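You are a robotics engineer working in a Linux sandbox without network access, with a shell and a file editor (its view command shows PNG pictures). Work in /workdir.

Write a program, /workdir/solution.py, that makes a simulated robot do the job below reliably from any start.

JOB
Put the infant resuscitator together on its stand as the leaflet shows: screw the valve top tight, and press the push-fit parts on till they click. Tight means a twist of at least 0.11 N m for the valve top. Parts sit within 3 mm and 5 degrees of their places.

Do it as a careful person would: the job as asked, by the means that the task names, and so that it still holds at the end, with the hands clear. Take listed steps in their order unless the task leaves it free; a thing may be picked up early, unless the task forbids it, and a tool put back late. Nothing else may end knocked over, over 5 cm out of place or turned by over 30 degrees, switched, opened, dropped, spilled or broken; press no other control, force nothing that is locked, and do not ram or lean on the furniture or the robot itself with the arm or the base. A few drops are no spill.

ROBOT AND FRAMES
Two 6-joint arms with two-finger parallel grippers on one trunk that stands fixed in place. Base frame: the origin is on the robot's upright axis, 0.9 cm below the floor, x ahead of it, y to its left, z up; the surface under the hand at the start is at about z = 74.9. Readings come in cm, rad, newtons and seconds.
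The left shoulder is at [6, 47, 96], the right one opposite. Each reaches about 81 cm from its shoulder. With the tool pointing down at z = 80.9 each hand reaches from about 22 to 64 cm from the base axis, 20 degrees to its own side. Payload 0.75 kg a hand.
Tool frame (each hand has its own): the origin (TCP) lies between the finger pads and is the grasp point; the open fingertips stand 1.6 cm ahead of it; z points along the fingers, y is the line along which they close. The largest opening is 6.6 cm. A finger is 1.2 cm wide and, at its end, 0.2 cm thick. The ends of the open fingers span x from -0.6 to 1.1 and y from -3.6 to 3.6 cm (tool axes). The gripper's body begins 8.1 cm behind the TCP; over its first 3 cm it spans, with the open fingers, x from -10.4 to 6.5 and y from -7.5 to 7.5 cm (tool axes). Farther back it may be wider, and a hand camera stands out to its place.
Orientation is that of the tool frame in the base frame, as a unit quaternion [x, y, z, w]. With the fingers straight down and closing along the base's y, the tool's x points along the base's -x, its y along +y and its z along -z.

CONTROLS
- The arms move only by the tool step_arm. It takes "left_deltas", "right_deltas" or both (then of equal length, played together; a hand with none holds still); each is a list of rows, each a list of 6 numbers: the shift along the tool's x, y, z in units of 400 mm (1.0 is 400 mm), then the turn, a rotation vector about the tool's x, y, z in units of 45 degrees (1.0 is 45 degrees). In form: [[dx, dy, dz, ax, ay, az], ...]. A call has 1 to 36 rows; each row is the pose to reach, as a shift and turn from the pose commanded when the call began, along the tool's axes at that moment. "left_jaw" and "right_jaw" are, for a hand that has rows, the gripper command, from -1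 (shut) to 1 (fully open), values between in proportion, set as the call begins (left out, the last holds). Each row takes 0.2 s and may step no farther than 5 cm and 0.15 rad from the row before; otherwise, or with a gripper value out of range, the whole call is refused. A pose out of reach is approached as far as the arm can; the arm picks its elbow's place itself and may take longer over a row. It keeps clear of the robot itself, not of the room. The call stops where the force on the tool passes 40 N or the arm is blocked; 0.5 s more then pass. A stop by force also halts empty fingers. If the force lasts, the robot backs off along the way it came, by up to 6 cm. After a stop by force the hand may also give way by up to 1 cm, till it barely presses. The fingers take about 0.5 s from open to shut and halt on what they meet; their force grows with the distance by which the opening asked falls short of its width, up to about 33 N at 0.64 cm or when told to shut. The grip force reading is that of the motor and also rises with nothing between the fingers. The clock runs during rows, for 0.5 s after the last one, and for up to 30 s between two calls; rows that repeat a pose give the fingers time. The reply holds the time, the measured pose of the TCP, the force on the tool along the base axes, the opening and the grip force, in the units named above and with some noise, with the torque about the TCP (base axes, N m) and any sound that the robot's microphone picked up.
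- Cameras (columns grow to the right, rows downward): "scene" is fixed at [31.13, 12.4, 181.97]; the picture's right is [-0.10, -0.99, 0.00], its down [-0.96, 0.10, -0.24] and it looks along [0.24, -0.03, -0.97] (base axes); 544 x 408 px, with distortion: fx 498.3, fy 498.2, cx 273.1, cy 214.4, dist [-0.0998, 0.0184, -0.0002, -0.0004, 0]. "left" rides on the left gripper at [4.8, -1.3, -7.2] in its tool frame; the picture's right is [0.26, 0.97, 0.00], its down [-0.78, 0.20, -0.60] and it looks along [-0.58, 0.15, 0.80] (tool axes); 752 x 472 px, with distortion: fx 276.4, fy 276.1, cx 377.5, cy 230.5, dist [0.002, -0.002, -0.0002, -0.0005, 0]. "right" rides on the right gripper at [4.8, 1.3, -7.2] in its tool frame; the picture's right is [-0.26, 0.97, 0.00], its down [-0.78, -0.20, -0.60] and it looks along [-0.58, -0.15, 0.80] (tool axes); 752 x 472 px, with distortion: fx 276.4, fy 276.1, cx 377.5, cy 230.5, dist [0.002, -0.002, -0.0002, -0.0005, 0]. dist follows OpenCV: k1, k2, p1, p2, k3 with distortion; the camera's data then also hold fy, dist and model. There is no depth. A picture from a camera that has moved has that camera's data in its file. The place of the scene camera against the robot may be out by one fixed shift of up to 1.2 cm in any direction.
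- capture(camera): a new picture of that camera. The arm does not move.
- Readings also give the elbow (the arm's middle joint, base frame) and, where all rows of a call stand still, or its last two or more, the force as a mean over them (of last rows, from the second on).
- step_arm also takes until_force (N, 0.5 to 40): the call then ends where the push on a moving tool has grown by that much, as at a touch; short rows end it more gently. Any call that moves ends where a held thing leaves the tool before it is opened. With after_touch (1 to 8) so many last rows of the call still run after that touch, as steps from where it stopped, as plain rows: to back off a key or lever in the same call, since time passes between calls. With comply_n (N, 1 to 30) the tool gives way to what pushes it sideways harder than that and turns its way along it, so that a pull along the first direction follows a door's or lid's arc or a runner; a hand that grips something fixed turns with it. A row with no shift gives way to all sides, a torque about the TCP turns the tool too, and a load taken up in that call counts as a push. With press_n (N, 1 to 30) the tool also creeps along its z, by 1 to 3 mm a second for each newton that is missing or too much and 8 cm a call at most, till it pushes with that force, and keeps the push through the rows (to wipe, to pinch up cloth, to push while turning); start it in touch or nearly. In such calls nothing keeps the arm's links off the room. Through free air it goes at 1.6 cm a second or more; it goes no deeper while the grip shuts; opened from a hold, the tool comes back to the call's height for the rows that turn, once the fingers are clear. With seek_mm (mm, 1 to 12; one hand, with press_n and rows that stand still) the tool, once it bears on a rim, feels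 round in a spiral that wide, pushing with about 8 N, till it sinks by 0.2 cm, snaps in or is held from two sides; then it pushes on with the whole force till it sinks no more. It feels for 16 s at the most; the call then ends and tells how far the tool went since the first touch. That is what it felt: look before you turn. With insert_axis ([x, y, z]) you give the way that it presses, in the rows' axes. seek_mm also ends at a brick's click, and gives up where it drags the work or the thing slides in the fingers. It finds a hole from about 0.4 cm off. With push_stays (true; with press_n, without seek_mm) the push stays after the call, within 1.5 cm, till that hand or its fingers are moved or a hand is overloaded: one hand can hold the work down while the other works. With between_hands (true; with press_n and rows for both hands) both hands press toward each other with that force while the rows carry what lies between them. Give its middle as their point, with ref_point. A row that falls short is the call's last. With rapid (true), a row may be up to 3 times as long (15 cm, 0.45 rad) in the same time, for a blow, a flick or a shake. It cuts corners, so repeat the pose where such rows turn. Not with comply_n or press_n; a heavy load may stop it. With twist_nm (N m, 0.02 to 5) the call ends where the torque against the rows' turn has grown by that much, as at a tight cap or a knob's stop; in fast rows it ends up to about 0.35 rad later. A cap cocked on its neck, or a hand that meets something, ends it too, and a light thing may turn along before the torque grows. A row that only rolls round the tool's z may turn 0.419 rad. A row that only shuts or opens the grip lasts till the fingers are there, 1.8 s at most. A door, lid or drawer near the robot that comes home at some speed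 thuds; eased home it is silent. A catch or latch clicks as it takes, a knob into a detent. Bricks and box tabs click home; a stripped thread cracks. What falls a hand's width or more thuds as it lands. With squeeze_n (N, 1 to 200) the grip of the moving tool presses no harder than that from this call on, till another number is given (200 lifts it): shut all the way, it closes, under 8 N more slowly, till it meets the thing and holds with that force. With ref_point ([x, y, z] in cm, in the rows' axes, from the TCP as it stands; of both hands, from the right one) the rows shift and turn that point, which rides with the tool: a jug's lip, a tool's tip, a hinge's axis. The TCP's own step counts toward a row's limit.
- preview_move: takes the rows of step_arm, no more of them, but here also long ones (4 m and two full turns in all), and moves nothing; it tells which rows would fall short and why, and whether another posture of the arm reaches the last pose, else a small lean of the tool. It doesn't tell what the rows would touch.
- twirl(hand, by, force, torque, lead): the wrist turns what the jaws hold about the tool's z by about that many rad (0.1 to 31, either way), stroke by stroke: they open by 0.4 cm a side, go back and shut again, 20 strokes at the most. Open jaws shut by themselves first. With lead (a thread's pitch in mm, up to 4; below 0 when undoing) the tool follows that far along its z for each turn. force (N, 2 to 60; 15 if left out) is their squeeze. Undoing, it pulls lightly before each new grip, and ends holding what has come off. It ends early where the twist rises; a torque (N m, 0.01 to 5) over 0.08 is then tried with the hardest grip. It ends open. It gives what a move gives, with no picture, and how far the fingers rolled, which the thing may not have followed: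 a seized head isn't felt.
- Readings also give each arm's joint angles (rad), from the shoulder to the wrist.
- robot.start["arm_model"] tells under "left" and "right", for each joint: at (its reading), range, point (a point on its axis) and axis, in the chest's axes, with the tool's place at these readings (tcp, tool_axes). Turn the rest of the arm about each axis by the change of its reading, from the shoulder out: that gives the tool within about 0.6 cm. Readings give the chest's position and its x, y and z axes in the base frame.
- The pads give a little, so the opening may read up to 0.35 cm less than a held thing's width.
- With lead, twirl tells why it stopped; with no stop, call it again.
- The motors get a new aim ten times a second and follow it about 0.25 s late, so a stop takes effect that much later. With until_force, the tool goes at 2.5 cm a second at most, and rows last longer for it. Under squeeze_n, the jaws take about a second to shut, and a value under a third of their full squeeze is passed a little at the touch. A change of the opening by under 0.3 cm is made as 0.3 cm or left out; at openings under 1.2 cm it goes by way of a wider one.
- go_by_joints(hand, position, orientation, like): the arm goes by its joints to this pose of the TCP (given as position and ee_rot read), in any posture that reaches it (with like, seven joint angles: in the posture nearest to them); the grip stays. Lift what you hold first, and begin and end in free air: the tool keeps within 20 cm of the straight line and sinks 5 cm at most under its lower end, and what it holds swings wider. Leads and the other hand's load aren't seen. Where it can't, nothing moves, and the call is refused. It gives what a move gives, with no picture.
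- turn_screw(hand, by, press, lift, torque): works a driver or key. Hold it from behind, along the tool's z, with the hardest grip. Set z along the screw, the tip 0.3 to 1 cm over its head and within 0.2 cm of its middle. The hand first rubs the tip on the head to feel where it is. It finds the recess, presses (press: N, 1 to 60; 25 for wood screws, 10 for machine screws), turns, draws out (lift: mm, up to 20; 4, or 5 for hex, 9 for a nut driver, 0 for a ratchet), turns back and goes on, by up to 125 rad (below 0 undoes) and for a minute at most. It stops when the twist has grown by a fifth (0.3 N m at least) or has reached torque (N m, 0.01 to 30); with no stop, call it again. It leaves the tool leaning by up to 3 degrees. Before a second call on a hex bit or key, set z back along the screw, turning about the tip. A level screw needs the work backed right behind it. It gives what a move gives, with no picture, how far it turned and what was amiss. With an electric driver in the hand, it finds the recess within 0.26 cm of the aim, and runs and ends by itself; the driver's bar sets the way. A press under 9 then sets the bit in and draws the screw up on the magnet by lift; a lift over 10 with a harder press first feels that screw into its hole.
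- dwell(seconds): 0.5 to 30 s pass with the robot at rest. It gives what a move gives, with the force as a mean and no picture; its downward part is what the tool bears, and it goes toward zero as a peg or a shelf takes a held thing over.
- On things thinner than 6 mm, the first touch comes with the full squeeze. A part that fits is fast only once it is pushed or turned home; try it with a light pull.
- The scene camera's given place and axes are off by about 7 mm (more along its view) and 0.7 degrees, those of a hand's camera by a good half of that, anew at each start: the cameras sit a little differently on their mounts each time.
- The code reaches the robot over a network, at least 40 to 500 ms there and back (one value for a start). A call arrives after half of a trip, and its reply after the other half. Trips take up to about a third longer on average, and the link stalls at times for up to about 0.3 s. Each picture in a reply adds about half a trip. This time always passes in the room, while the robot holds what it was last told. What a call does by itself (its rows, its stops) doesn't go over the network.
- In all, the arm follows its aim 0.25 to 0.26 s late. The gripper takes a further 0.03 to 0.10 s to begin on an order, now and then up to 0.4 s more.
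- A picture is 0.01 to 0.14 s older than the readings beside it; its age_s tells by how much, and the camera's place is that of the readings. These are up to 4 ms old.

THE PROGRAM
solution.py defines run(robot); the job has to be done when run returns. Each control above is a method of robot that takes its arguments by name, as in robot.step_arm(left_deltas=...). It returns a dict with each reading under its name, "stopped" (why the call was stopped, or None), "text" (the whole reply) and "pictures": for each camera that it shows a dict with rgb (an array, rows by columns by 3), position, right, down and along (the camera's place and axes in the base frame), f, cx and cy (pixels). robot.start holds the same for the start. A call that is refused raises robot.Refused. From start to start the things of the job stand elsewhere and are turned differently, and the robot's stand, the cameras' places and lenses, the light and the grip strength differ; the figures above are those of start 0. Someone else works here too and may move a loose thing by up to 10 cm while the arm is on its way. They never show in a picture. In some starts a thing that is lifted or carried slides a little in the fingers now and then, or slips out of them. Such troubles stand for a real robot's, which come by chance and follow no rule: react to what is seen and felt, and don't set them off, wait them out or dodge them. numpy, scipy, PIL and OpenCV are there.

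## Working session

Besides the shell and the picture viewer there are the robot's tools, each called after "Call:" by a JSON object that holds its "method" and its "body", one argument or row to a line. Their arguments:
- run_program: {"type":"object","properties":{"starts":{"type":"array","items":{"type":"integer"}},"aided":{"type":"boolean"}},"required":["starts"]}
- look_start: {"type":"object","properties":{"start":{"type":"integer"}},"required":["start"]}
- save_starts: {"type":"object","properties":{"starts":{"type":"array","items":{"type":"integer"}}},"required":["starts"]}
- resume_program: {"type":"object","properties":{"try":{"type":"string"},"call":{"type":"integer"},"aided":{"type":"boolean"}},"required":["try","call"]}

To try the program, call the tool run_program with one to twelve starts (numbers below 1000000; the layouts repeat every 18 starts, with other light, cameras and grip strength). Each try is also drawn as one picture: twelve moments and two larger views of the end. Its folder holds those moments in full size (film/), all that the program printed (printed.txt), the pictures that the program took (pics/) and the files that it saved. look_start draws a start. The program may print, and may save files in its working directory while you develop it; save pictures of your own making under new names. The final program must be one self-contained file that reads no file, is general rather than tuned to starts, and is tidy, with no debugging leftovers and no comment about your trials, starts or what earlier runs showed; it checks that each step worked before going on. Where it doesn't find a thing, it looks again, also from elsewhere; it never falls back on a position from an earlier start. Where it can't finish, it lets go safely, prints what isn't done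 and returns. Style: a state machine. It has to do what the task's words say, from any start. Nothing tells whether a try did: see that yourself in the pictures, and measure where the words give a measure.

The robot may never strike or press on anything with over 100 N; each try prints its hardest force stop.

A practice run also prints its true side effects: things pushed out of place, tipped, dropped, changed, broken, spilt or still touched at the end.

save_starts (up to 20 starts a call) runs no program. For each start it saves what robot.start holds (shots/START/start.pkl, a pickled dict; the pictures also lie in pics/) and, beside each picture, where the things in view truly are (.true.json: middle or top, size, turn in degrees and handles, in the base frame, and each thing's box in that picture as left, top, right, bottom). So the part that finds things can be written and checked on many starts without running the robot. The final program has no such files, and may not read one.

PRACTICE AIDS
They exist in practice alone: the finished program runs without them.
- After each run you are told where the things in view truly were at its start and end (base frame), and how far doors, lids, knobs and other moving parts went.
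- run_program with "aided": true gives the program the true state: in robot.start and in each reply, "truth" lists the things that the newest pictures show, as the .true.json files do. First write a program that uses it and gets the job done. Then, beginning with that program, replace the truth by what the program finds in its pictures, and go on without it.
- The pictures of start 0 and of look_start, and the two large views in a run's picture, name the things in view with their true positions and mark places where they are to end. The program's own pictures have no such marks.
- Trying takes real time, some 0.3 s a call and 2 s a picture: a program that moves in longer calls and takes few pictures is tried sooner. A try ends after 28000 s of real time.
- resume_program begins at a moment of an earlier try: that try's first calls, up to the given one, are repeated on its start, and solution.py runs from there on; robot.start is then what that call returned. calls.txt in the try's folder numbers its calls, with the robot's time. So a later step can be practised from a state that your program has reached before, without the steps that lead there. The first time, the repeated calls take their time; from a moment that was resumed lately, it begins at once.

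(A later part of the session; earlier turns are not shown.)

```bash
cd /workdir; ls; cat dev/cfg.py; wc -l src/*.py; cat src/h_job.py | sed -n 1,520p
```

```text
build.py
dev
lg
pics
runs
shots
solution.py
src
start0
view
"dev only: sets parts down upside down, to exercise hand_over"
from harness import *
RESUME=None
def stop(job,name): return name=='recover' and job.tries['recover',len(job.to_do)]>5
N=int((os.getcwd().split('start')+['0'])[1]) if 'runs' in os.getcwd() else 0
TODO=[[DIVERTER,MASK],[MASK],[DIVERTER],[RING,MASK]][N%4]
_carry=Job.carry
def carry(self):
    k=self.kind
    if k not in TODO: return _carry(self)
    TODO.remove(k);g=k.grip;k.grip=k.capsized;log('  !! FLIPPING',k.name)
    try: self.hand_over()
    finally: k.grip=g
    l=main.lean;main.lean=lambda p:np.pi-l(p)
    try: self.put_down()
    finally: main.lean=l
    log('  !! FLIPPED',k.name,self.part.centre);self.world.forget(k);self.seat=None
    return self.search
Job.carry=carry
   241 src/a_geometry.py
   172 src/b_parts.py
   199 src/c_arm.py
   208 src/d_estimate.py
   261 src/e_vision.py
   451 src/f_world.py
   234 src/g_search.py
   758 src/h_job.py
  2524 total


# ---------------------------------------------------------------------------------------------
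# The job
# ---------------------------------------------------------------------------------------------

TILTS = np.radians(np.arange(-180, 180, 5))
ROLL = np.eye(6)[5]
# Where a hand surveys the table from: how far ahead and outward, and its turn inward and tilt.
LOOKOUTS = [(25, 30, 0, -0.15), (36, 18, 0.5, 0.1), (42, 28, 0, 0.05), (48, 34, 0, 0.25), (36, 42, -0.15, 0)]
SIDE_ARM = 0.4                  # its handiest bearing, from the line to the right shoulder
TIGHT = 0.22                    # N m as the motor reads it; the wrist's own friction is about 0.03 of that
SLID = [0.25, 0.05, 0.25, 0.05, 0.12, 0.05]                      # how far a part may have shifted in the fingers
BY_THE_SIDE = {BAG: Grip(9.7, 5.95, 6.6, give=0.5, bite=0.5),    # where it narrows, so that it cannot slide up
               BODY: Grip(1.45, 4.0, 5.4, bite=0.5),             # clear of the bag and the thread
               LIMITER: Grip(0.84, 3.9, 5.6, bite=0.45, endwise=True)}      # together with the side arm under it


class Job:
    """A state machine: each state is a method that does one step, checks it and returns the next state.

    Getting ready:      survey > search > calibrate > choose_spot (> pull_stand)
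    For each part:      (sight_side_arm >) approach (> search) > pick > carry (> put_down or hand_over) > align > insert,
      if it is laid on:   release > check
      if it is pushed on: push > release > check (> press_home, squeeze_home or mend > check)
      the valve top:      steady > hold_body > screw > let_go > release > check
    Ending:             sight_side_arm > square_up > finish
    Trouble in any state leads to recover, and too much of it to give_up.
    """

    def __init__(self, robot):
        self.link = Link(robot)
        self.world = World(self.link)
        self.things, self.hands = self.world.things, self.world.hands
        self.to_do = list(LEAFLET_ORDER)
        self.tries = collections.Counter()
        self.hand, self.grip, self.seat, self.spot = self.hands[0], None, None, None
        self.tight = False

    def run(self, state):
        while state:
            state = self.step(state)

    def step(self, state):
        try:
            return state()
        except (Trouble, ValueError, LookupError, cv2.error) as trouble:
            print(f"{state.__name__}: {trouble}")
            return self.recover if self.may_try("recover", 10) and not isinstance(trouble, Hopeless) else self.give_up

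    def may_try(self, what, times):
        """Counts an attempt at something, for the part that is being mounted."""
        self.tries[what, len(self.to_do)] += 1
        return self.tries[what, len(self.to_do)] <= times

    # What the states share

    @property
    def kind(self):
        return self.to_do[0] if self.to_do else None

    @property
    def part(self):
        return self.things.get(self.kind)

    @property
    def held(self):
        return self.part and self.part.parent is self.hand

    @property
    def fast(self):
        """Whether the part has clicked home or is screwed tight."""
        return {"push": self.link.clicks > 0, "screw": self.tight, "lay": False}[self.kind.fit]

    @property
    def tower(self):
        return [self.things[kind] for kind in [STAND] + LEAFLET_ORDER if kind not in self.to_do]

    def astray(self):
        """The part's pose on its seat."""
        return inv(self.seat) @ self.part.pose_on(self.things[self.kind.on])

    def height(self):
        return self.astray()[2, 3]

    def foot(self):
        """The held part's foot in the tool's frame."""
        return self.part.pose_on(self.hand)[:3, 3]

    def goal(self, height):
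        """The tool's pose that puts the held part so far above its seat."""
        return self.things[self.kind.on].pose @ self.seat @ shift(z=height) @ inv(self.part.pose_on(self.hand))

    def sees(self, hand, thing, *others):
        picture = hand.look()
        for other in others:
            self.world.measure(picture, other)
        return self.world.measure(picture, thing).seen

    def shake_tower(self, turn=0.012):
        """The tower stands loosely in the socket, so it may lean when it is touched, and turn by its side arm."""
        if HOUSING not in self.to_do:
            turn = FIXED if BODY in self.to_do else max(turn, 0.04 * (self.kind is LIMITER))
            self.things[HOUSING].loosen([0.05, 0.05, 0.03, 0.008, 0.008, turn])

    def expect_on_seat(self):
        spread = [0.1, 0.1, 0.3, 0.05, 0.05, FIXED if self.kind.round else 0.1]
        self.world.place(self.kind, self.things[self.kind.on], self.seat, spread)

    def watch(self):
        """Measures the part and the top of the tower with both hands' cameras; tells if the part was seen."""
        seen = any([self.sees(hand, self.part, *self.tower[-6:]) for hand in (self.hand.other, self.hand)])
        if seen:
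            self.world.mind_spout([hand.picture for hand in self.hands], self.part)
        return seen

    def holds(self):
        """Whether the part is still felt or seen between the fingers; if it is seen, it is measured there."""
        gap = self.hand.arm.gap
        if gap < min(0.3 * self.grip.width - 0.15, 0.5):
            return False
        for spread in (0.3, 1.0, 3.0):
            self.part.loosen(spread * np.array(SLID))
            if self.sees(self.hand, self.part):
                return norm(self.part.centre - put(self.hand.pose, TIP)) < self.kind.size + 0.7
        return gap > 0.18

    def reach(self, hand, thing, held, q, opening, tolerance=0.35):
        """Brings the open fingers down round a thing, making sure on the way that it is still there."""
        hand.travel(hand.arm.ik(raised(thing.pose @ held, 5), q), jaw=opening)
        for rise in (5, 2):
            if rise < 5:
                hand.line(raised(thing.pose @ held, rise))
            if not self.sees(hand, thing):
                raise Trouble(f"the {thing.kind.name} is no longer where it was")
        hand.correct(raised(thing.pose @ held, 2), tolerance=0.12)
        if not hand.arrive(thing.pose @ held, tolerance=tolerance):
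            raise Trouble(f"the fingers do not get down to the {thing.kind.name}")

    def close_in(self, space, thing, grip, holds):
        """Shuts the fingers gently on a thing above the table, in the best of these holds, coming along them."""
        hand, name, poses = space.hand, thing.kind.name, thing.pose @ holds
        q, cost = space.postures(poses, grip.opening, *(poses @ shift(z=z) for z in (-2, -4, -6)))
        if np.isinf(cost.min()):
            raise Trouble(f"the {name} cannot be held")
        held, q = holds[cost.argmin()], q[cost.argmin()]
        hand.travel(hand.arm.ik(thing.pose @ held @ shift(z=-6), q), jaw=grip.opening)
        self.shake_tower()
        for back in (2.5, 0):
            if not self.sees(hand, thing):
                raise Trouble(f"the {name} is no longer where it was")
            hand.line(thing.pose @ held @ shift(z=-back), 0.2)
        hand.arrive(thing.pose @ held)
        hand.touch(grip)

    def take_by_the_side(self, hand, thing, also=()):
        """Grips a part of the tower with the fingers about level, clear also of these postures of the other arm."""
        grip = BY_THE_SIDE[thing.kind]
        yaw, tilt, side = grid(YAWS, np.radians(np.arange(75, 121, 5)), (-1, 1))
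        self.close_in(Space(hand, also=also), thing, grip, grip.pose(yaw, tilt * side))
        hand.arm.set_jaw(0)
        if abs(grip.misfit(hand.arm.gap)) > 2:
            raise Trouble(f"the fingers missed the {thing.kind.name}")

    def note_hold(self, hand, grip):
        """Notes that the part is now between this hand's fingers, which have centred it."""
        self.hand, self.grip = hand, grip
        pose = self.part.pose_on(hand)
        self.part.settle(hand, shift(y=grip.off - put(pose, grip.height * UP)[1]) @ pose, 0.5 * np.array(SLID))

    @staticmethod
    def leave_by_the_side(hand, thing):
        hand.relax()
        hand.arm.set_jaw(BY_THE_SIDE[thing.kind].opening)
        hand.line(hand.pose @ shift(z=-6))

    # Getting ready

    def sweep(self):
        """A search in new pictures: from the scene camera and from each free hand, a little elsewhere every time."""
        if not self.may_try("search", 7):
            raise Hopeless("there is nowhere else to look")
        count = self.tries["search", len(self.to_do)] - 1
        aside = shift(*(count > 0) * spin(Z, 2.4 * count)[:2, 0] * [3, 7])
        for hand in self.hands:
            hand.park()
        pictures = [self.world.look("scene")]
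        for hand in [self.hand.other] if self.held else self.hands:
            for x, y, turn, tilt in LOOKOUTS:
                pose = aside @ shift(x, hand.outward * y, 109) @ pointing(-hand.outward * turn, tilt)
                q = hand.arm.ik(pose, hand.rest)
                if Space(hand).clearance(q, OPEN) > 2:
                    hand.travel(q.clip(hand.arm.low + 0.08, hand.arm.high - 0.08), jaw=OPEN)
                    pictures.append(hand.look())
            hand.park()
        return Search(self.world, pictures)

    def survey(self):
        """Finds how the hands' cameras sit and brings the arms to rest."""
        for hand in self.hands:
            hand.arm.anchor()
            self.world.measure_fingers(hand.look(), hand)
            hand.arm.follow([hand.rest])
        return self.search

    def search(self):
        """Looks for the loose parts on the table; one that was lost over the tower may have fallen onto its seat."""
        self.sweep().find_all(self.to_do)
        if self.part:
            return self.calibrate if self.kind is HOUSING else self.approach
        if self.seat is None:
            return self.search
        self.expect_on_seat()
        return self.check

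    def calibrate(self):
        """Looks at the stand from several sides, which shows how the arms' readings err."""
        stand = self.things[STAND]
        for hand in self.hands:
            seen = 0
            for distance, elevation, bearing in ((24, 0.7, 0.7), (22, 0.7, -0.7), (18, 1.3, 0)):
                hand.view(stand.centre, distance, elevation, bearing)
                seen += self.sees(hand, stand, *self.world.near(hand.pose[:3, 3], 25, stand))
            hand.park()
            if seen < 2:
                raise Trouble("the stand is no longer where it was")
        return self.choose_spot

    def choose_spot(self):
        """Finds a free place for the stand where a hand can stand upright above the valve top."""
        stand = self.things[STAND]
        here = stand.centre[:2]
        spots = here + np.stack(grid(np.arange(-24, 25), np.arange(-24, 25)), 1)
        spots = spots[norm(spots - here, axis=1).argsort()]
        left, right = (norm(spots - hand.arm.shoulder[:2], axis=1) for hand in self.hands)
        cost = (0.3 * (left - 60).clip(0) ** 2 + 0.3 * (right - 58).clip(0) ** 2
                + 4 * (np.minimum(left, right) - 54).clip(0) ** 2 + 0.3 * norm(spots - here, axis=1))
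        others = [thing for thing in self.world.everything if thing is not stand and thing.parent is stand.parent]
        others = cKDTree(np.vstack([put(thing.pose, thing.kind.skin)[:, :2] for thing in others]))
        plate = put(stand.pose, STAND.skin[(np.abs(STAND.skin).max(1) > 7) & (STAND.skin[:, 2] < 0.1)])[:, :2] - here
        room = min(others.query(plate + here)[0].min() - 0.1, 1.5)
        i = next(i for i in cost.argsort() if i == 0 or (
            self.world.inland(plate + spots[i]).min() > 1
            and others.query(plate + np.linspace(here, spots[i], 12)[:, None], distance_upper_bound=2)[0].min() > room))
        dbg(here, spots[i], left[i], right[i], cost[0], cost[i])
        if cost[0] - cost[i] < 15 or not self.may_try("pull", 4):
            return self.carry if self.held else self.approach
        self.spot = spots[i]
        return self.put_down if self.held else self.pull_stand

    def pull_stand(self):
        """Takes the stand by the wall of its socket and slides it, bearing some of its weight."""
        stand, grip = self.things[STAND], STAND.grip
        way = np.r_[self.spot - stand.centre[:2], 0]
        yaw, tilt = grid(YAWS, np.radians(np.arange(0, 41, 5)))
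        holds = grip.pose(yaw, tilt)
        plans = []
        for hand in self.hands:
            space = Space(hand, [stand])
            q, cost = space.from_above(stand.pose @ holds, grip.opening, 5)
            cost += space.cost(hand.arm.ik(shift(*way) @ stand.pose @ holds, q), grip.opening) + 2 * tilt ** 2
            lever = abs(np.cross(stand.centre - hand.arm.shoulder, unit(way))[2])
            plans.append((cost.min() + lever / 60, hand, holds[cost.argmin()], q[cost.argmin()]))
        cost, hand, held, q = min(plans, key=lambda plan: plan[0])
        if np.isinf(cost):
            return self.approach
        self.hand = hand
        self.reach(hand, stand, held, q, grip.opening)
        hand.arm.set_jaw(0)
        start, extra = hand.pose, np.zeros(6)
        hand.arm.urge = np.array([0, -1, -1, 0, 0, 0])
        hand.arm.glide(hand.bearing(start, 4 * UP))
        for share in [*np.linspace(0, 1, int(norm(way) / 2.5) + 2)[1:], 1, 1]:
            pose = shift(*way * share) @ start
            if hand.arm.glide(hand.bearing(pose, 4 * UP + 4 * unit(way)) + extra, 6):
                break
            extra[0] = np.clip(extra[0] + 0.7 * (hand.arm.ik(pose, q) - hand.q)[0], -0.08, 0.08)
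        hand.relax()
        hand.arm.set_jaw(grip.opening)
        moved = shift(*(put(hand.pose, TIP) - put(start, TIP))[:2])
        self.world.note(STAND, moved @ stand.pose, 1.0)
        hand.line(shift(z=5) @ hand.pose)
        self.find_stand(hand)
        return self.choose_spot

    def find_stand(self, hand):
        stand = self.things[STAND]
        hand.view(stand.centre, 22, 0.8)
        picture = hand.look()
        if not (self.world.measure(picture, stand).seen
                or self.world.measure(picture, self.world.note(STAND, stand.pose, 2.0)).seen):
            self.sweep().find_stand()
        hand.park()

    # Fetching a part

    def sight_side_arm(self):
        """Looks how the tower is turned, since the next step goes by the valve body's side arm."""
        left, right = self.hands
        left.park()
        right.view(self.things[BODY].centre, 18, 0.5)
        self.shake_tower(0.08)
        picture = right.look()
        if not {thing.kind for thing in self.tower if self.world.measure(picture, thing).seen} & {BODY, LIMITER}:
            raise Trouble("the valve body is no longer where it was")
        return self.approach if self.to_do else self.square_up

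    def approach(self):
        """Takes a close look at the part and at what lies round it, and another if it is not where it was."""
        if not self.part:
            return self.search
        was, axis, count = self.part.centre, self.part.pose[:3, 2], self.tries["look", len(self.to_do)]
        self.hand = hand = min(self.hands, key=lambda hand: norm(was - hand.arm.shoulder))
        hand.other.park()
        bearing = 0.7 * np.sin(2.1 * count) + 0.8 * hand.broadside(was, axis) * (self.kind is LIMITER)
        hand.view(was, 16 + self.kind.size, 1.0, bearing)
        picture, around = hand.look(), self.world.near(was, 18, *self.tower)
        Search(self.world, [picture]).find_again([thing for thing in around if thing.parent is self.world.table])
        if self.part and norm(self.part.centre - was) < 0.8:
            self.world.mind_knob(picture, self.part)
            self.world.mind_hollow(picture, self.part)
            return self.pick
        self.world.false_leads[self.kind].append(was)
        return self.approach if self.may_try("look", 30) and count % 3 < 2 else self.search

    def seats(self):
        """The poses that the part may end in, one for each turn about the tower's axis that the leaflet allows."""
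        base = self.things[self.kind.on].pose @ self.kind.seat
        if self.kind is BODY:
            yaws = heading(self.things[STAND].pose) + np.arange(4) * np.pi / 2
            yaws = yaws[np.abs(wrap(yaws - azimuth(self.hands[1].arm.shoulder - base[:3, 3]) - SIDE_ARM)) < 0.82]
        elif self.kind is DIVERTER:
            yaws = heading(self.things[BODY].pose) + np.array([np.pi])
        else:
            yaws = YAWS
        return base @ spin(Z, yaws - heading(base))

    def plan_hold(self, hand, grip):
        """The cost, tool pose and posture of the best way to hold the part, both to take it and to mount it."""
        kind, pose = self.kind, self.part.pose
        step = 10 if abs(pose[2, 2]) > 0.9 else 5
        yaw, tilt = grid(np.radians(np.arange(0, 360, step)) + np.arctan2(pose[2, 1], pose[2, 0]), TILTS)
        holds = grip.pose(yaw, tilt)
        slant = np.abs((pose @ holds)[:, 2, 1])
        fair = (slant < 0.66) & (lean(pose @ holds) > np.pi - 1.1)
        holds, tilt = holds[fair], tilt[fair]
        q, cost = Space(hand, [self.part], bare=self.part).from_above(pose @ holds, grip.opening, 5)
        if np.isinf(cost).all():
            return np.inf, None, None
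        space, mounting = Space(hand, [self.part]), np.full(len(holds), np.inf)
        if not (kind.round or grip.inverted):
            mounting = np.min([space.from_above(seat @ holds, grip.opening, kind.rise)[1] for seat in self.seats()], 0)
        elif not (grip.endwise or grip.inverted):
            for each in np.unique(tilt[np.isfinite(cost)]):
                poses = shift(z=kind.drop) @ self.seats() @ grip.pose(0, each)
                mounting[tilt == each] = space.from_above(poses, grip.opening, kind.rise)[1].min()
        cost += np.minimum(mounting + 0.5 * np.sin(tilt) ** 2, 10 + 5 * np.abs(tilt)) + 4 * slant[fair]
        dbg('hold', hand.side, cost.min(), np.degrees(tilt[cost.argmin()]), slant[fair][cost.argmin()], q[cost.argmin()])
        return cost.min(), holds[cost.argmin()], q[cost.argmin()]

    def pick(self):
        """Grips the part and lifts it; a thin flange is first drawn away from whatever it could catch under."""
        kind, part = self.kind, self.part
        grips = [kind.capsized] if kind.capsized and lean(part.pose) > 2.4 else [kind.grip, *kind.spares]
        for hand, grip in itertools.product((self.hand, self.hand.other), grips):
            cost, held, q = self.plan_hold(hand, grip)
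            if np.isfinite(cost):
                break
        else:
            raise Trouble(f"the {kind.name} cannot be taken where it is")
        self.hand = hand
        hand.other.park()
        self.reach(hand, part, held, q, grip.opening)
        hand.touch(grip)
        hand.arm.set_jaw(0)
        if abs(grip.misfit(hand.arm.gap)) > 1 and self.may_try("grip again", 2):
            hand.arm.set_jaw(grip.opening)
            raise Trouble(f"the fingers have no good hold on the {kind.name}")
        self.note_hold(hand, grip)
        against = self.world.footprints(hand)
        against = against[norm(against - part.centre[:2], axis=1) < kind.size + 0.5]
        if kind.fit == "lay" and len(against):
            hand.line(shift(*0.6 * unit(part.centre[:2] - against.mean(0)), 0.15) @ hand.pose, 0.1, free=False)
        hand.line(raised(hand.pose, 5))
        if not self.holds():
            raise Trouble(f"the {kind.name} did not come along")
        return self.carry

    def carry(self):
        """Brings the part above its seat, and the other hand's camera beside it."""
        hand, kind, part = self.hand, self.kind, self.part
        if self.grip.inverted:
            return self.hand_over
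        seats = self.seats()
        poses = shift(z=kind.drop) @ seats @ inv(part.pose_on(hand))
        q, cost = Space(hand, [part]).from_above(poses, self.grip.width + 1, kind.rise)
        if np.isinf(cost.min()) or self.grip.endwise:
            return self.put_down
        self.seat, low = inv(self.things[kind.on].pose) @ seats[cost.argmin()], q[cost.argmin()]
        high = hand.arm.ik(self.goal(kind.drop + kind.rise), low)
        hand.travel(high)
        entry = put(seats[0], kind.entry * UP)
        bearing = 0.7 * hand.other.broadside(entry, self.things[BODY].pose[:3, 0]) if kind is LIMITER else 0.0
        hand.other.view(entry, 15, 0.4, bearing, [(low, OPEN), (high, OPEN)])
        return self.align

    def put_down(self):
        """Sets the part down on a free spot, to take it afresh.

        If it can be stood up, it is turned as it is to be mounted; else it is laid with its top toward the arm.
        """
        hand, kind, part = self.hand, self.kind, self.part
        hand.other.park()
        spots = self.world.free_spots(hand, kind.size + 3)[:6]
        which, yaw, tilt = grid(range(len(spots)), YAWS[::2], np.radians(np.arange(-60, 61, 5)))
        held, outward = part.pose_on(hand), azimuth(spots[which] - hand.arm.shoulder)
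        lying = pointing(yaw, tilt) @ held
        lying[:, :3, 3] = spots[which] - lying[:, :3, :3] @ kind.centre
        lying[:, 2, 3] = spots[which, 2] + 0.25 - (lying[:, 2, :3] @ kind.skin.T).min(1)
        poses = lying @ inv(held)
        q, cost = Space(hand, [part]).from_above(poses, self.grip.opening, 4)
        seat = self.seats()[0]
        turn = wrap(heading(lying) - outward - heading(seat) + azimuth(seat[:3, 3] - hand.arm.shoulder))
        standing = 5 * lean(lying) + np.abs(turn) * (not kind.round)
        laid = 12 + 2 * (spin(Z, -outward) @ lying)[:, 0, 2]
        daring = 0.8 + 0.15 * self.tries["put down", len(self.to_do)]
        best = (cost + np.where(lean(lying) < daring * kind.steady, standing, laid)).argmin()
        dbg('pd', np.degrees(lean(lying)[best]), np.degrees(tilt[best]), 'min', np.degrees(lean(lying)[np.isfinite(cost)].min(initial=9)))
        if np.isinf(cost[best]) or not self.may_try("put down", 6):
            raise Trouble(f"there is no place to set the {kind.name} down")
        hand.travel(hand.arm.ik(raised(poses[best], 4), q[best]))
        hand.arrive(poses[best])
        hand.arm.set_jaw(self.grip.opening)
        self.world.let_fall(part)
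        hand.withdraw()
        return self.choose_spot if kind is HOUSING else self.approach

    def hand_over(self):
        """Passes a part that lay upside down to the other hand, which then has it the right way round."""
        giver, taker, part, grip = self.hand, self.hand.other, self.part, self.kind.grip
        taker.park()
        *places, roll = grid(np.arange(25, 56, 5), np.arange(-24, 25, 6), np.arange(14, 36, 7), YAWS[::3])
        places = put(self.world.table.pose, np.stack(places, 1))
        x, y, _ = (unit(places - giver.arm.shoulder) - unit(places - taker.arm.shoulder)).T
        poses = shift(*places.T) @ pointing(np.arctan2(y, x), np.pi / 2) @ spin(Z, roll)
        facing = poses @ shift(z=2 * TIP[2]) @ spin(X, np.pi)
        q, cost = Space(giver).postures(poses, OPEN, poses @ shift(z=-6))
        cost += Space(taker, [part]).postures(facing, OPEN, facing @ shift(z=-6))[1]
        cost += 0.1 * (15 - self.world.inland(places)).clip(0) + 0.02 * places[:, 2]
        if np.isinf(cost.min()):
            raise Trouble(f"there is no room to hand the {self.kind.name} over")
        giver.travel(q[cost.argmin()])
        if not self.holds():
            raise Trouble(f"the {self.kind.name} has left the fingers")
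        self.close_in(Space(taker, [part], bare=part), part, grip, grip.pose(YAWS, 0))
        if abs(grip.misfit(taker.arm.gap)) > 2 or taker.arm.gap < 0.15:
            raise Trouble(f"the fingers missed the {self.kind.name}")
        giver.arm.set_jaw(self.grip.opening)
        taker.arm.set_jaw(0)
        self.note_hold(taker, grip)
        giver.line(giver.pose @ shift(z=-6))
        giver.park()
        if not self.holds():
            raise Trouble(f"the {self.kind.name} has left the fingers")
        return self.carry

    # Mounting it

    def align(self):
        """Brings the part right over its seat, as both hands' cameras see it."""
        hand, kind = self.hand, self.kind
        if not self.holds():
            raise Trouble(f"the {kind.name} has left the fingers")
        if self.grip.misfit(hand.arm.gap) < -1 and self.may_try("grip again", 2):
            return self.put_down
        self.shake_tower()
        picture = hand.other.look()
        if not any([self.world.measure(picture, thing).seen for thing in self.tower]):
            raise Trouble("the stand is no longer where it was")
        self.watch()
        if self.world.mind_knob(picture, self.part) and self.may_try("turn round", 3):
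            return self.carry
        hand.line(self.goal(kind.entry + 0.7), 0.15)
        self.watch()
        return self.insert

    def lower(self, depth, beside):
        """Lowers the part in short steps, keeping it over its seat, until it is so deep or bears on something."""
        hand, stalls = self.hand, 0
        while self.height() > depth + 0.1 and stalls < 3:
            height = self.height()
            threading = abs(height - self.kind.narrows - 0.2) < 0.6
            if not stalls:
                hand.correct(beside @ self.goal(height), self.foot(), 0.06 if threading else 0.15, free=False)
            step = min(0.3 if threading else 0.6, height - depth + 0.1) + 0.12 * stalls
            hand.line(beside @ self.goal(height - step), 0.1, free=False)
            stalls = stalls + 1 if self.height() > height - 0.06 else 0
            dbg('lower', stalls, self.astray()[:3, 3], hand.arm.gap, self.link.reply[hand.side + '_ft_force'][2])

    def insert(self):
        """Lowers the part onto its seat; where it catches on a rim, it is lifted and aimed a little aside."""
        hand, kind = self.hand, self.kind
        count = self.tries["insert", len(self.to_do)]
        beside = shift(*spin(Z, 2.4 * count)[:2, 0] * 0.035 * np.sqrt(max(count - 1, 0)))
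        for depth in sorted({max(kind.narrows - 0.5, kind.drop), kind.drop}, reverse=True):
            self.lower(depth, beside)
            self.shake_tower()
            if not self.holds():
                raise Trouble(f"the {kind.name} has left the fingers")
            self.watch()
            dbg('seen', self.astray()[:3, 3], np.degrees(lean(self.astray())))
            caught = self.height() > min(depth + 1.1, kind.narrows - 0.22)
            if caught or norm(self.astray()[:2, 3]) > 0.7 or lean(self.astray()) > 0.2:
                hand.line(shift(z=kind.entry + 1.0 - self.height()) @ hand.pose, 0.15)
                if not self.may_try("insert", 20):
                    raise Trouble(f"the {kind.name} does not go on")
                return self.carry if count % 3 == 2 or lean(self.astray()) > 0.1 else self.align
        return {"push": self.push, "screw": self.steady, "lay": self.release}[kind.fit]

    def push(self):
```

```bash
cd /workdir; cat src/c_arm.py; cat src/b_parts.py
```

```text
# ---------------------------------------------------------------------------------------------
# The arms
# ---------------------------------------------------------------------------------------------

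OPEN = 6.6
GENTLY = 6                                                       # the squeeze of a first touch, N
STIFFNESS = np.array([80, 280, 250, 90, 140, 12]) * 100.0        # of the joints, N cm a rad
FRICTION = np.array([2, 12.5, 7, 3.5, 3, 1.5]) / 1000           # by how much a moving joint trails its aim
LEVERS = np.array([55, 50, 35, 15, 22, 8])                       # about how far each joint swings the gripper, cm a rad
# Cuts through a finger: z, least x, most x, inner y, outer y at the least x and at the most x.
FINGER = [(1.6, -0.224, 0.746, 0.0, 0.165, 0.165), (-2.5, -1.683, 1.562, 0.398, 1.6, 1.979),
          (-3.6, -2.1, 2.0, 0.5, 2.0, 2.9), (-4.8, -2.5, 2.2, 0.6, 2.4, 3.1), (-6.5, -2.6, 2.0, 0.8, 2.6, 2.6),
          (-9.0, -2.6, 2.2, 0.8, 3.0, 3.0)]


def finger_piece(cuts, gap, side, margin=0.0):
    corners = [(x, side * (y + gap / 2), z) for z, x0, x1, inner, outer0, outer1 in cuts
               for x, y in ((x0, inner), (x1, inner), (x0, outer0), (x1, outer1))]
    return Hull(corners, margin)


class Trouble(Exception):
    """A step did not work."""


class Hopeless(Trouble):
    """Trying again would not help."""


class Arm:
    """One arm: its geometry, its last readings and its motion.

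    Joint angles are those of the right arm; the left one's are mirrored to match.  The motors are
    aimed past the wanted angles by the lag that friction and weight were last seen to cause.
    """

    def __init__(self, link, side):
        self.link, self.side = link, side
        self.mirror = np.array([-1, 1, 1, -1, 1, -1]) if side == "left" else np.ones(6)
        model = link.reply["arm_model"][side]
        shoulder, elbow, wrist = np.array(model["point"])[[1, 3, 5]]
        self.shoulder = shoulder + link.reply["chest position"]
        self.upper, self.fore, self.hand = norm(elbow - shoulder), norm(wrist - elbow), norm(model["tcp"] - wrist)
        self.q = self.canonical(model["at"])
        self.crook = wrap(np.arctan2((elbow - shoulder) @ spin(Z, self.q[0])[:3, 0], (elbow - shoulder)[2]) - self.q[1])
        self.low, self.high = np.delete(model["range"], 2, 0).T + [[0.07], [-0.07]]
        self.low[2] = self.crook + 0.22
        self.aim, self.way, self.anchored = self.q.copy(), np.zeros(6), False
        self.trim, self.friction, self.urge = np.zeros(6), FRICTION.copy(), np.zeros(6)
        self.gap, self.grip_force, self.gripping = link.reply[side + "_finger_gap"], 0.0, False

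    def canonical(self, angles):
        return np.delete(angles, 2) * self.mirror

    def read(self, reply):
        """Takes in a reply; the position is given more finely than the angles and refines them."""
        q = self.canonical(reply[self.side + "_joint angles"])
        rates = self.rates(q)[:3]
        miss = reply[self.side + "_position"] - self.fk(q)[:3, 3]
        q += (rates.T @ np.linalg.solve(rates @ rates.T + 400 * np.eye(3), miss)).clip(-6e-4, 6e-4)
        self.q, self.way = q, (self.way + (q - self.q) / 0.002).clip(-1, 1)
        self.gap, self.grip_force = reply[self.side + "_finger_gap"], reply[self.side + "_grasp_force"]

    def links(self, q):
        """The frame after each joint, and the tool's."""
        q = np.moveaxis(q, -1, 0)
        return list(itertools.accumulate([
            shift(*self.shoulder) @ spin(Z, q[0]),
            spin(Y, q[1] + self.crook),
            shift(z=self.upper) @ spin(Y, q[2] - self.crook - np.pi / 2),
            shift(x=self.fore) @ spin(X, q[3]),
            spin(Y, q[4]),
            spin(X, q[5]),
            shift(x=self.hand) @ LYING], np.matmul))

    def fk(self, q):
        return self.links(q)[-1]

    def rates(self, q, point=None):
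        """How each joint shifts a point that rides with the tool (else the TCP), and turns the tool."""
        links = np.array(self.links(q))
        axes = links[np.arange(6), :3, [Z, Y, Y, X, Y, X]]
        point = links[-1, :3, 3] if point is None else point
        return np.hstack([np.cross(axes, point - links[:6, :3, 3]), axes]).T

    def ik(self, pose, like):
        """Joint angles for tool poses, with the wrist flipped the way that is nearer to like."""
        x, y, z = np.moveaxis(pose[..., :3, 3] - self.hand * pose[..., :3, 2] - self.shoulder, -1, 0)
        span = x * x + y * y + z * z
        bend = np.arccos(((span - self.upper ** 2 - self.fore ** 2) / (2 * self.upper * self.fore)).clip(-1, 1))
        rise = np.arctan2(self.fore * np.sin(bend), self.upper + self.fore * np.cos(bend))
        waist, upper = np.arctan2(y, x), np.arctan2(np.hypot(x, y), z) - rise
        w = spin(Y, np.pi / 2 - upper - bend) @ spin(Z, -waist) @ pose @ LYING.T
        q = np.stack([waist, upper - self.crook, bend + self.crook, np.arctan2(w[..., 1, 0], -w[..., 2, 0]),
                      np.arccos(w[..., 0, 0].clip(-1, 1)), np.arctan2(w[..., 0, 1], w[..., 0, 2])], -1)
        flipped = wrap(q * [1, 1, 1, 1, -1, 1] + np.pi * np.array([0, 0, 0, 1, 0, 1]))
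        return np.where(norm(flipped - like, axis=-1, keepdims=True) < norm(q - like, axis=-1, keepdims=True),
                        flipped, q)

    def anchor(self):
        """Makes the pose that rows count from a known one, by going to where the tool is, unless that is refused."""
        self.trim, self.urge, self.anchored = np.zeros(6), np.zeros(6), False
        aim = self.q + self.sag(self.q)
        pose = self.fk(aim)
        with contextlib.suppress(Trouble):
            self.link.call("go_by_joints", hand=self.side, position=pose[:3, 3].tolist(),
                           orientation=Rotation.from_matrix(pose[:3, :3]).as_quat().tolist(),
                           like=np.insert(aim * self.mirror, 2, 0).tolist())
            self.aim, self.anchored = aim, True

    def drive(self, aims, jaw=None, **options):
        """Aims the motors at each of these joint angles in turn; returns why it was stopped, if it was."""
        if jaw is not None:
            self.gripping = jaw == 0
            options[self.side + "_jaw"] = float(np.clip(2 * jaw / OPEN - 1, -1, 1))
        steps = []
        for a, b in zip([self.aim, *aims], aims):
            step = between(self.fk(a), self.fk(b))
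            steps += list(np.linspace(a, b, int(max(norm(step[:3]) / 4.8, norm(step[3:]) / 0.144)) + 2)[1:])
        for part in np.array_split(np.array(steps), (len(steps) + 35) // 36):
            start = self.fk(self.aim)
            rows = [(between(start, pose) / np.repeat([40, np.pi / 4], 3)).tolist() for pose in self.fk(part)]
            reply = self.link.call("step_arm", **{self.side + "_deltas": rows}, **options)
            stopped = reply["stopped"] or ("out of reach" if "out of reach" in reply["text"] else None)
            if stopped:
                self.aim = self.q.copy()
                self.anchor()
                return stopped
            self.aim = part[-1].copy()
        return None

    def glide(self, aim, rows=3):
        return self.drive(np.linspace(self.aim, aim, rows + 1)[1:])

    def sag(self, q):
        """By how much the motors must be aimed off to stand at q, friction aside."""
        upper_arm, forearm = np.sin(q[1] + self.crook), np.sin(q[1] + q[2])
        return self.trim - np.array([0, 0.0115 * upper_arm + 0.011 * forearm, 0.011 * forearm, 0, 0.001, 0])

    def follow(self, path, pace=1.0, free=True, **options):
        """Moves along a path of joint angles, easing in and out; in free air the miss trims the aim."""
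        path = np.vstack([self.q, path])
        steps = np.abs(np.diff(path, axis=0))
        rows = np.maximum(steps @ LEVERS / 4.2, steps.sum(1) / 0.135) / pace
        count = int(1.25 * rows.sum()) + 2
        speed = np.minimum(np.minimum(np.arange(count) + 1, count - np.arange(count)), max(0.2 * count, 1))
        along = np.cumsum(speed) / speed.sum() * rows.sum()
        aims, last, keen = [], self.q, np.full(6, 0.5)
        for q in np.stack([np.interp(along, np.r_[0, rows.cumsum()], joint) for joint in path.T], 1):
            moving = np.abs(q - last) > 0.25 * FRICTION
            self.urge = np.where(moving, np.sign(q - last), self.urge)
            last, keen = np.where(moving, q, last), np.maximum(keen, moving)
            aims.append(q + self.sag(q) + keen * self.urge * self.friction)
        stopped = self.drive(aims + aims[-1:], **options)
        if stopped:
            raise Trouble(f"the {self.side} arm was stopped: {stopped}")
        if free:
            if np.abs(path[-1] - self.q).max() > 0.05:
                raise Trouble(f"something is in the {self.side} arm's way")
            miss = (path[-1] - self.q).clip(-0.01, 0.01)
            self.trim = (self.trim + 0.3 * miss).clip(-0.025, 0.025)
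            self.friction += 0.15 * miss * self.urge * (np.abs(path[-1] - path[-2]) > 0.008)
            self.friction = self.friction.clip(0.4 * FRICTION, 1.8 * FRICTION)

    def set_jaw(self, opening, squeeze=200.0):
        stopped = self.drive([self.aim] * (5 if squeeze >= 30 else 12), jaw=opening, squeeze_n=squeeze)
        if stopped:
            self.drive([self.aim] * 8, jaw=opening, squeeze_n=squeeze)


class Link:
    """The calls to the robot; keeps both arms' readings up to date and counts the clicks that are heard."""

    def __init__(self, robot):
        self.robot, self.reply, self.clicks, self.pops = robot, robot.start, 0, 0
        self.arms = [Arm(self, "left"), Arm(self, "right")]

    def call(self, name, **arguments):
        try:
            self.reply = getattr(self.robot, name)(**arguments)
        except self.robot.Refused as refusal:
            raise Trouble(f"{name} was refused: {refusal}") from refusal
        self.listen(self.reply)
        for arm in self.arms:
            arm.read(self.reply)
        return self.reply

    def picture(self, camera):
        reply = self.robot.capture(camera=camera)
        self.listen(reply)
        return reply["pictures"][camera]

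    def listen(self, reply):
        """A push fit snaps as it goes home, and pops if it comes loose again."""
        heard = str(reply.get("heard", ""))
        self.clicks += heard.count("snap") - heard.count("pop")
        self.pops += heard.count("pop")


# ---------------------------------------------------------------------------------------------
# The things of the job
# ---------------------------------------------------------------------------------------------

YAWS = np.radians(np.arange(0, 360, 10))
LYING = spin(Y, np.pi / 2)
DOWN = spin(Y, np.pi)                           # the tool pointing down, closing along y
TIP = np.array([0.26, 0.0, 1.6])                # midway between the fingertips, in the tool frame


def pointing(yaw, tilt):
    """The tool pointing down, then swung forward by tilt toward the bearing yaw."""
    return spin(Z, yaw) @ spin(Y, -np.asarray(tilt)) @ DOWN


@dataclass(eq=False)
class Grip:
    """How a part is held: across its axis, at a height above its foot where it is so wide."""
    height: float
    width: float
    opening: float
    give: float = 0.12          # by how much the fingers close beyond that width, squashing a soft part to an oval
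    bite: float = 0.0           # how far the fingertips reach past that place
    off: float = 0.0            # how far beside the axis, where a wall is pinched
    endwise: bool = False       # whether the jaws close along the axis instead
    inverted: bool = False      # whether the fingers come from the side of the foot

    def misfit(self, gap):
        """Within -1 and 1 for the openings that shut fingers have in this grip."""
        excess = gap - self.width + self.give
        return excess / (0.2 + self.give if excess > 0 else 0.3 + 0.3 * self.give)

    def pose(self, yaw, tilt):
        """The tool's pose in the part's frame."""
        back = shift(*self.bite * UP - TIP)
        if self.endwise:
            return spin(Z, yaw) @ shift(z=self.height) @ LYING @ spin(Z, np.copysign(np.pi / 2, tilt)) @ back
        corner = 0.0 if self.bite else 0.5 * np.abs(np.sin(tilt))
        ahead = 0.4 * self.off * np.sin(tilt)
        place = spin(Z, yaw) @ shift(0, -self.off, self.height) @ spin(Y, np.pi * self.inverted)
        return place @ shift(ahead, 0, corner) @ pointing(0, tilt) @ back


@dataclass(eq=False)
class Kind:
    """A thing's shape, upright with its foot at the origin, and for a part how it is mounted."""
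    name: str
    solids: list
    colour: list = None         # the ranges that its tint lies in
    grip: Grip = None
    fit: str = ""               # "push", "lay" or "screw"
    on: "Kind" = None           # what it is mounted on
    seat: np.ndarray = None     # its pose on that
    entry: float = 0.0          # the heights above the seat where the two begin to overlap,
    narrows: float = 0.0        # where they begin to fit closely
    drop: float = 0.0           # and down to which the fingers bring it
    ledge: tuple = None         # radius and height of a face that the fingertips can press on
    faces: int = 1              # 2 if it lies on its side as readily as it stands
    spares: tuple = ()          # other grips, for awkward places
    capsized: Grip = None       # the grip for when it lies upside down

    def __post_init__(self):
        self.skins = [solid.skin(0.4 if i else np.clip(solid.size / 8, 0.4, 2.0))
                      for i, solid in enumerate(self.solids)]
        self.skin = np.vstack(self.skins)
        self.centre = self.solids[0].centre
        self.size = norm(self.skin - self.centre, axis=1).max()
        self.round = len(self.solids) == 1
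        self.rise = self.entry + 1.5 - self.drop
        self.rough = 0.3 if self.size > 12 else 0.015        # how far the shape may be off

    @property
    def steady(self):
        """How far it can lean and still fall back on its foot."""
        return np.arctan2(self.skin[self.skin[:, 2] < 0.05, 0].max(), self.skin[:, 2].mean())

    def squashed(self, across, width):
        squash = np.eye(4)
        squash[:3, :3] -= np.clip(1 - width / self.grip.width, 0, 0.6) * np.outer(across, across)
        return Kind(self.name, [Lathe(self.solids[0].a, squash)], self.colour)

    def rests(self):
        """For each face that it can lie on, the foot first: its poses on the ground, turned all round."""
        planes, downs = ConvexHull(self.skin - self.skin.mean(0)).equations, [-UP]
        for *down, depth in planes[(-planes[:, 3]).argsort()] if self.fit else []:
            stable = (planes @ np.r_[-depth * np.array(down), 1]).max() < 1e-3
            down = np.array([np.hypot(*down[:2]), 0, down[2]] if self.round else down)
            if stable and (downs @ down).max() < 0.95:
                downs.append(down)
        rests = []
        for x, y, z in downs:
            pose = spin(Y, np.arccos(np.clip(-z, -1, 1))) @ spin(Z, -np.arctan2(y, x))
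            pose = shift(*-put(pose, self.centre)[:2], max(-put(pose, self.skin)[:, 2].min(), 0)) @ pose
            turns = 1 if self.round and abs(z) > 0.999 else int(np.clip(8 * self.size, 24, 73))
            rests.append(spin(Z, np.arange(turns) * 2 * np.pi / turns) @ pose)
        return rests


STAND = Kind("stand", [
    Lathe([(1.47, 1.16), (1.97, 1.16), (1.97, 3.6), (1.47, 3.6)]),
    block((-7.2, 7.2), (-7.2, 7.2), (0, 1.16))],
    [(-0.25, 0.25), (-0.3, 0.3), (-9, -0.5)],
    Grip(2.3, 0.7, 2.6, off=1.5))
SOCKET = Kind("socket", STAND.solids[:1], STAND.colour)
HOUSING = Kind("intake housing", [
    Lathe([(0, 0), (1.27, 0), (1.27, 2.32), (2.17, 2.32), (2.17, 3.47), (1.57, 3.47), (1.57, 4.41), (0.21, 4.41),
           (0.21, 5.95), (0, 5.95)])],
    [(-0.25, 0.03), (-0.02, 0.2), (-1.7, -0.15)],
    Grip(2.6, 4.4, 6.4), "lay", STAND, shift(z=1.28), entry=2.35, narrows=2.35, ledge=(1.0, 4.41))
DISC = Kind("intake disc", [
    Lathe([(0.24, 0), (1.4, 0), (1.4, 0.16), (0.6, 0.16), (0.6, 1.15), (0.24, 1.15)])],
    [(-0.1, 0.33), (-9, -0.22), (-1.5, 9)],
    Grip(0.45, 1.18, 3.6, give=0.73), "lay", HOUSING, shift(z=4.5), entry=1.5, narrows=1.5, ledge=(1.05, 0.16))
BAG = Kind("bag", [
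    Lathe([(0, 5), (1.79, 5), (1.79, 0), (2.0, 0), (2.0, 1.39), (2.56, 2.3), (2.92, 3.3), (3.09, 4.4), (3.08, 8.1),
           (3.02, 9.2), (2.78, 10.2), (1.96, 11.34), (1.96, 11.72), (1.57, 11.72), (1.57, 12.82), (0, 12.82)])],
    [(-0.25, -0.06), (-0.02, 0.16), (-0.9, 9)],
    Grip(6.5, 6.02, 6.6, give=0.85, bite=1.0), "push", HOUSING, shift(z=3.52), entry=2.5, narrows=1.0,
    ledge=(1.35, 12.82), faces=2,
    spares=tuple(Grip(height, 6.02, 6.6, give=0.85, bite=0.6) for height in (4.3, 6.5, 8.7)))
BODY = Kind("valve body", [
    Lathe([(0, 0), (2.0, 0), (2.0, 2.91), (1.76, 2.91), (1.76, 3.88), (1.53, 3.88), (1.53, 3.44), (0, 3.44)]),
    Lathe([(0, 1.51), (1.0, 1.51), (1.0, 2.6), (0.7, 2.6), (0.7, 3.41), (0, 3.41)], shift(x=5.0)),
    block((1.8, 5.0), (-0.55, 0.55), (1.44, 2.34))],
    [(-9, -0.22), (0.22, 9), (-1.3, 0.1)],
    Grip(1.6, 4.0, 6.2), "push", BAG, shift(z=11.75), entry=1.2, narrows=1.2, ledge=(0.7, 3.44),
    capsized=Grip(1.3, 4.0, 6.2, inverted=True))
LIP = Kind("lip valve", [
    Lathe([(0, 0), (1.4, 0), (1.4, 0.19), (0.75, 0.19), (0.75, 1.61), (0.2, 2.45), (0, 2.45)])],
    [(0.15, 9), (-9, 0.1), (-1.4, 9)],
    Grip(0.75, 1.47, 3.8, give=0.33), "lay", BODY, shift(z=3.46), entry=0.5, narrows=0.5)
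TOP = Kind("valve top", [
    Lathe([(0.78, 0), (2.22, 0), (2.22, 1.31), (1.04, 1.31), (1.04, 4.94), (0.78, 4.94)])],
    [(-0.12, 0.15), (-0.35, 0.05), (-0.9, 0.1)],
    Grip(0.35, 4.45, 6.4), "screw", BODY, shift(z=2.98), entry=3.0, narrows=1.05, drop=0.5,
    capsized=Grip(0.9, 4.45, 6.4, inverted=True))
RING = Kind("membrane ring", [
    Lathe([(1.17, 0), (1.9, 0), (1.9, 0.1), (1.43, 0.1), (1.43, 1.06), (1.17, 1.06)])],
    [(-9, -0.24), (-9, 0.07), (-1.5, 0)],
    Grip(0.55, 0.4, 1.8, off=1.25), "lay", TOP, shift(z=1.35), entry=3.6, narrows=3.6, drop=3.15, ledge=(1.7, 0.1),
    capsized=Grip(0.6, 0.9, 2.2, off=1.48, inverted=True))
DIVERTER = Kind("exhaust diverter", [
    Lathe([(1.12, 1.4), (2.0, 1.4), (2.0, 0), (2.25, 0), (2.25, 1.6), (1.12, 1.6)]),
    Lathe([(0.52, 2.1), (0.65, 2.1), (0.65, 3.33), (0.52, 3.33)], shift(z=0.8) @ LYING)],
    [(-0.15, 0.05), (-0.08, 0.14), (-0.4, 9)],
    Grip(0.4, 4.5, 6.4), "push", TOP, shift(z=1.45), entry=3.6, narrows=2.2, ledge=(1.75, 1.6),
    capsized=Grip(1.1, 4.5, 6.4, inverted=True))
MASK = Kind("face mask", [
    Lathe([(1.24, 0), (1.51, 0), (1.51, 1.48), (2.43, 2.5), (2.8, 3.23), (2.8, 3.68), (2.55, 4), (2.08, 4),
           (1.77, 3.68), (1.77, 3.2), (1.24, 1.9)])],
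    [(-0.42, -0.15), (0.02, 0.22), (-1.1, 9)],
    Grip(2.6, 5.55, 6.6, give=2.9), "push", TOP, shift(z=3.1), entry=1.9, narrows=1.8, ledge=(2.3, 4.0),
    capsized=Grip(3.6, 5.55, 6.6, give=2.9, inverted=True))
LIMITER = Kind("pressure limiter", [
    Lathe([(0, 1.2), (0.78, 1.2), (0.78, 0), (1.02, 0), (1.03, 2.34), (0.37, 2.34), (0.37, 2.8), (0, 2.8)])],
    [(0.25, 9), (-0.7, 9), (-1.3, 9)],
    Grip(1.4, 2.05, 3.4, bite=0.4), "push", BODY, shift(5.0, 0, 2.57), entry=0.85, narrows=0.85,
    faces=2, spares=(Grip(1.4, 2.8, 4.2, bite=0.55, endwise=True),))
LIMITER_KNOB = Lathe([(0, 2.45), (0.28, 2.45), (0.28, 2.72), (0, 2.72)]).skin(0.08)
END_FOR_END = shift(z=2.34) @ spin(X, np.pi)    # leaves the limiter's barrel where it is
LEAFLET_ORDER = [HOUSING, DISC, BAG, BODY, LIP, TOP, RING, DIVERTER, MASK, LIMITER]

MAT = 0.8                       # the height of a tray's floor
TRAY = Kind("tray", [block((-11.6, 11.6), (-10.6, 10.6), (0, MAT))]
            + [block((11.6 * s, 12 * s), (-10.3, 10.3), (0, 1.4)) for s in (-1, 1)]
            + [block((-11.3, 11.3), (10.6 * s, 11 * s), (0, 1.4)) for s in (-1, 1)],
            [(-0.55, -0.18), (0.13, 0.35), (-0.6, 9)])
LEAFLET = Kind("leaflet", [Hull([(x, y, z) for x, z in ((-9.65, 0), (4.2, 26.5), (9.65, 0)) for y in (-21, 21)])])
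LEAFLET_RULES = (0, 0.335, 0.625, 0.915, 1)     # how far up its face the edges and printed lines run
```

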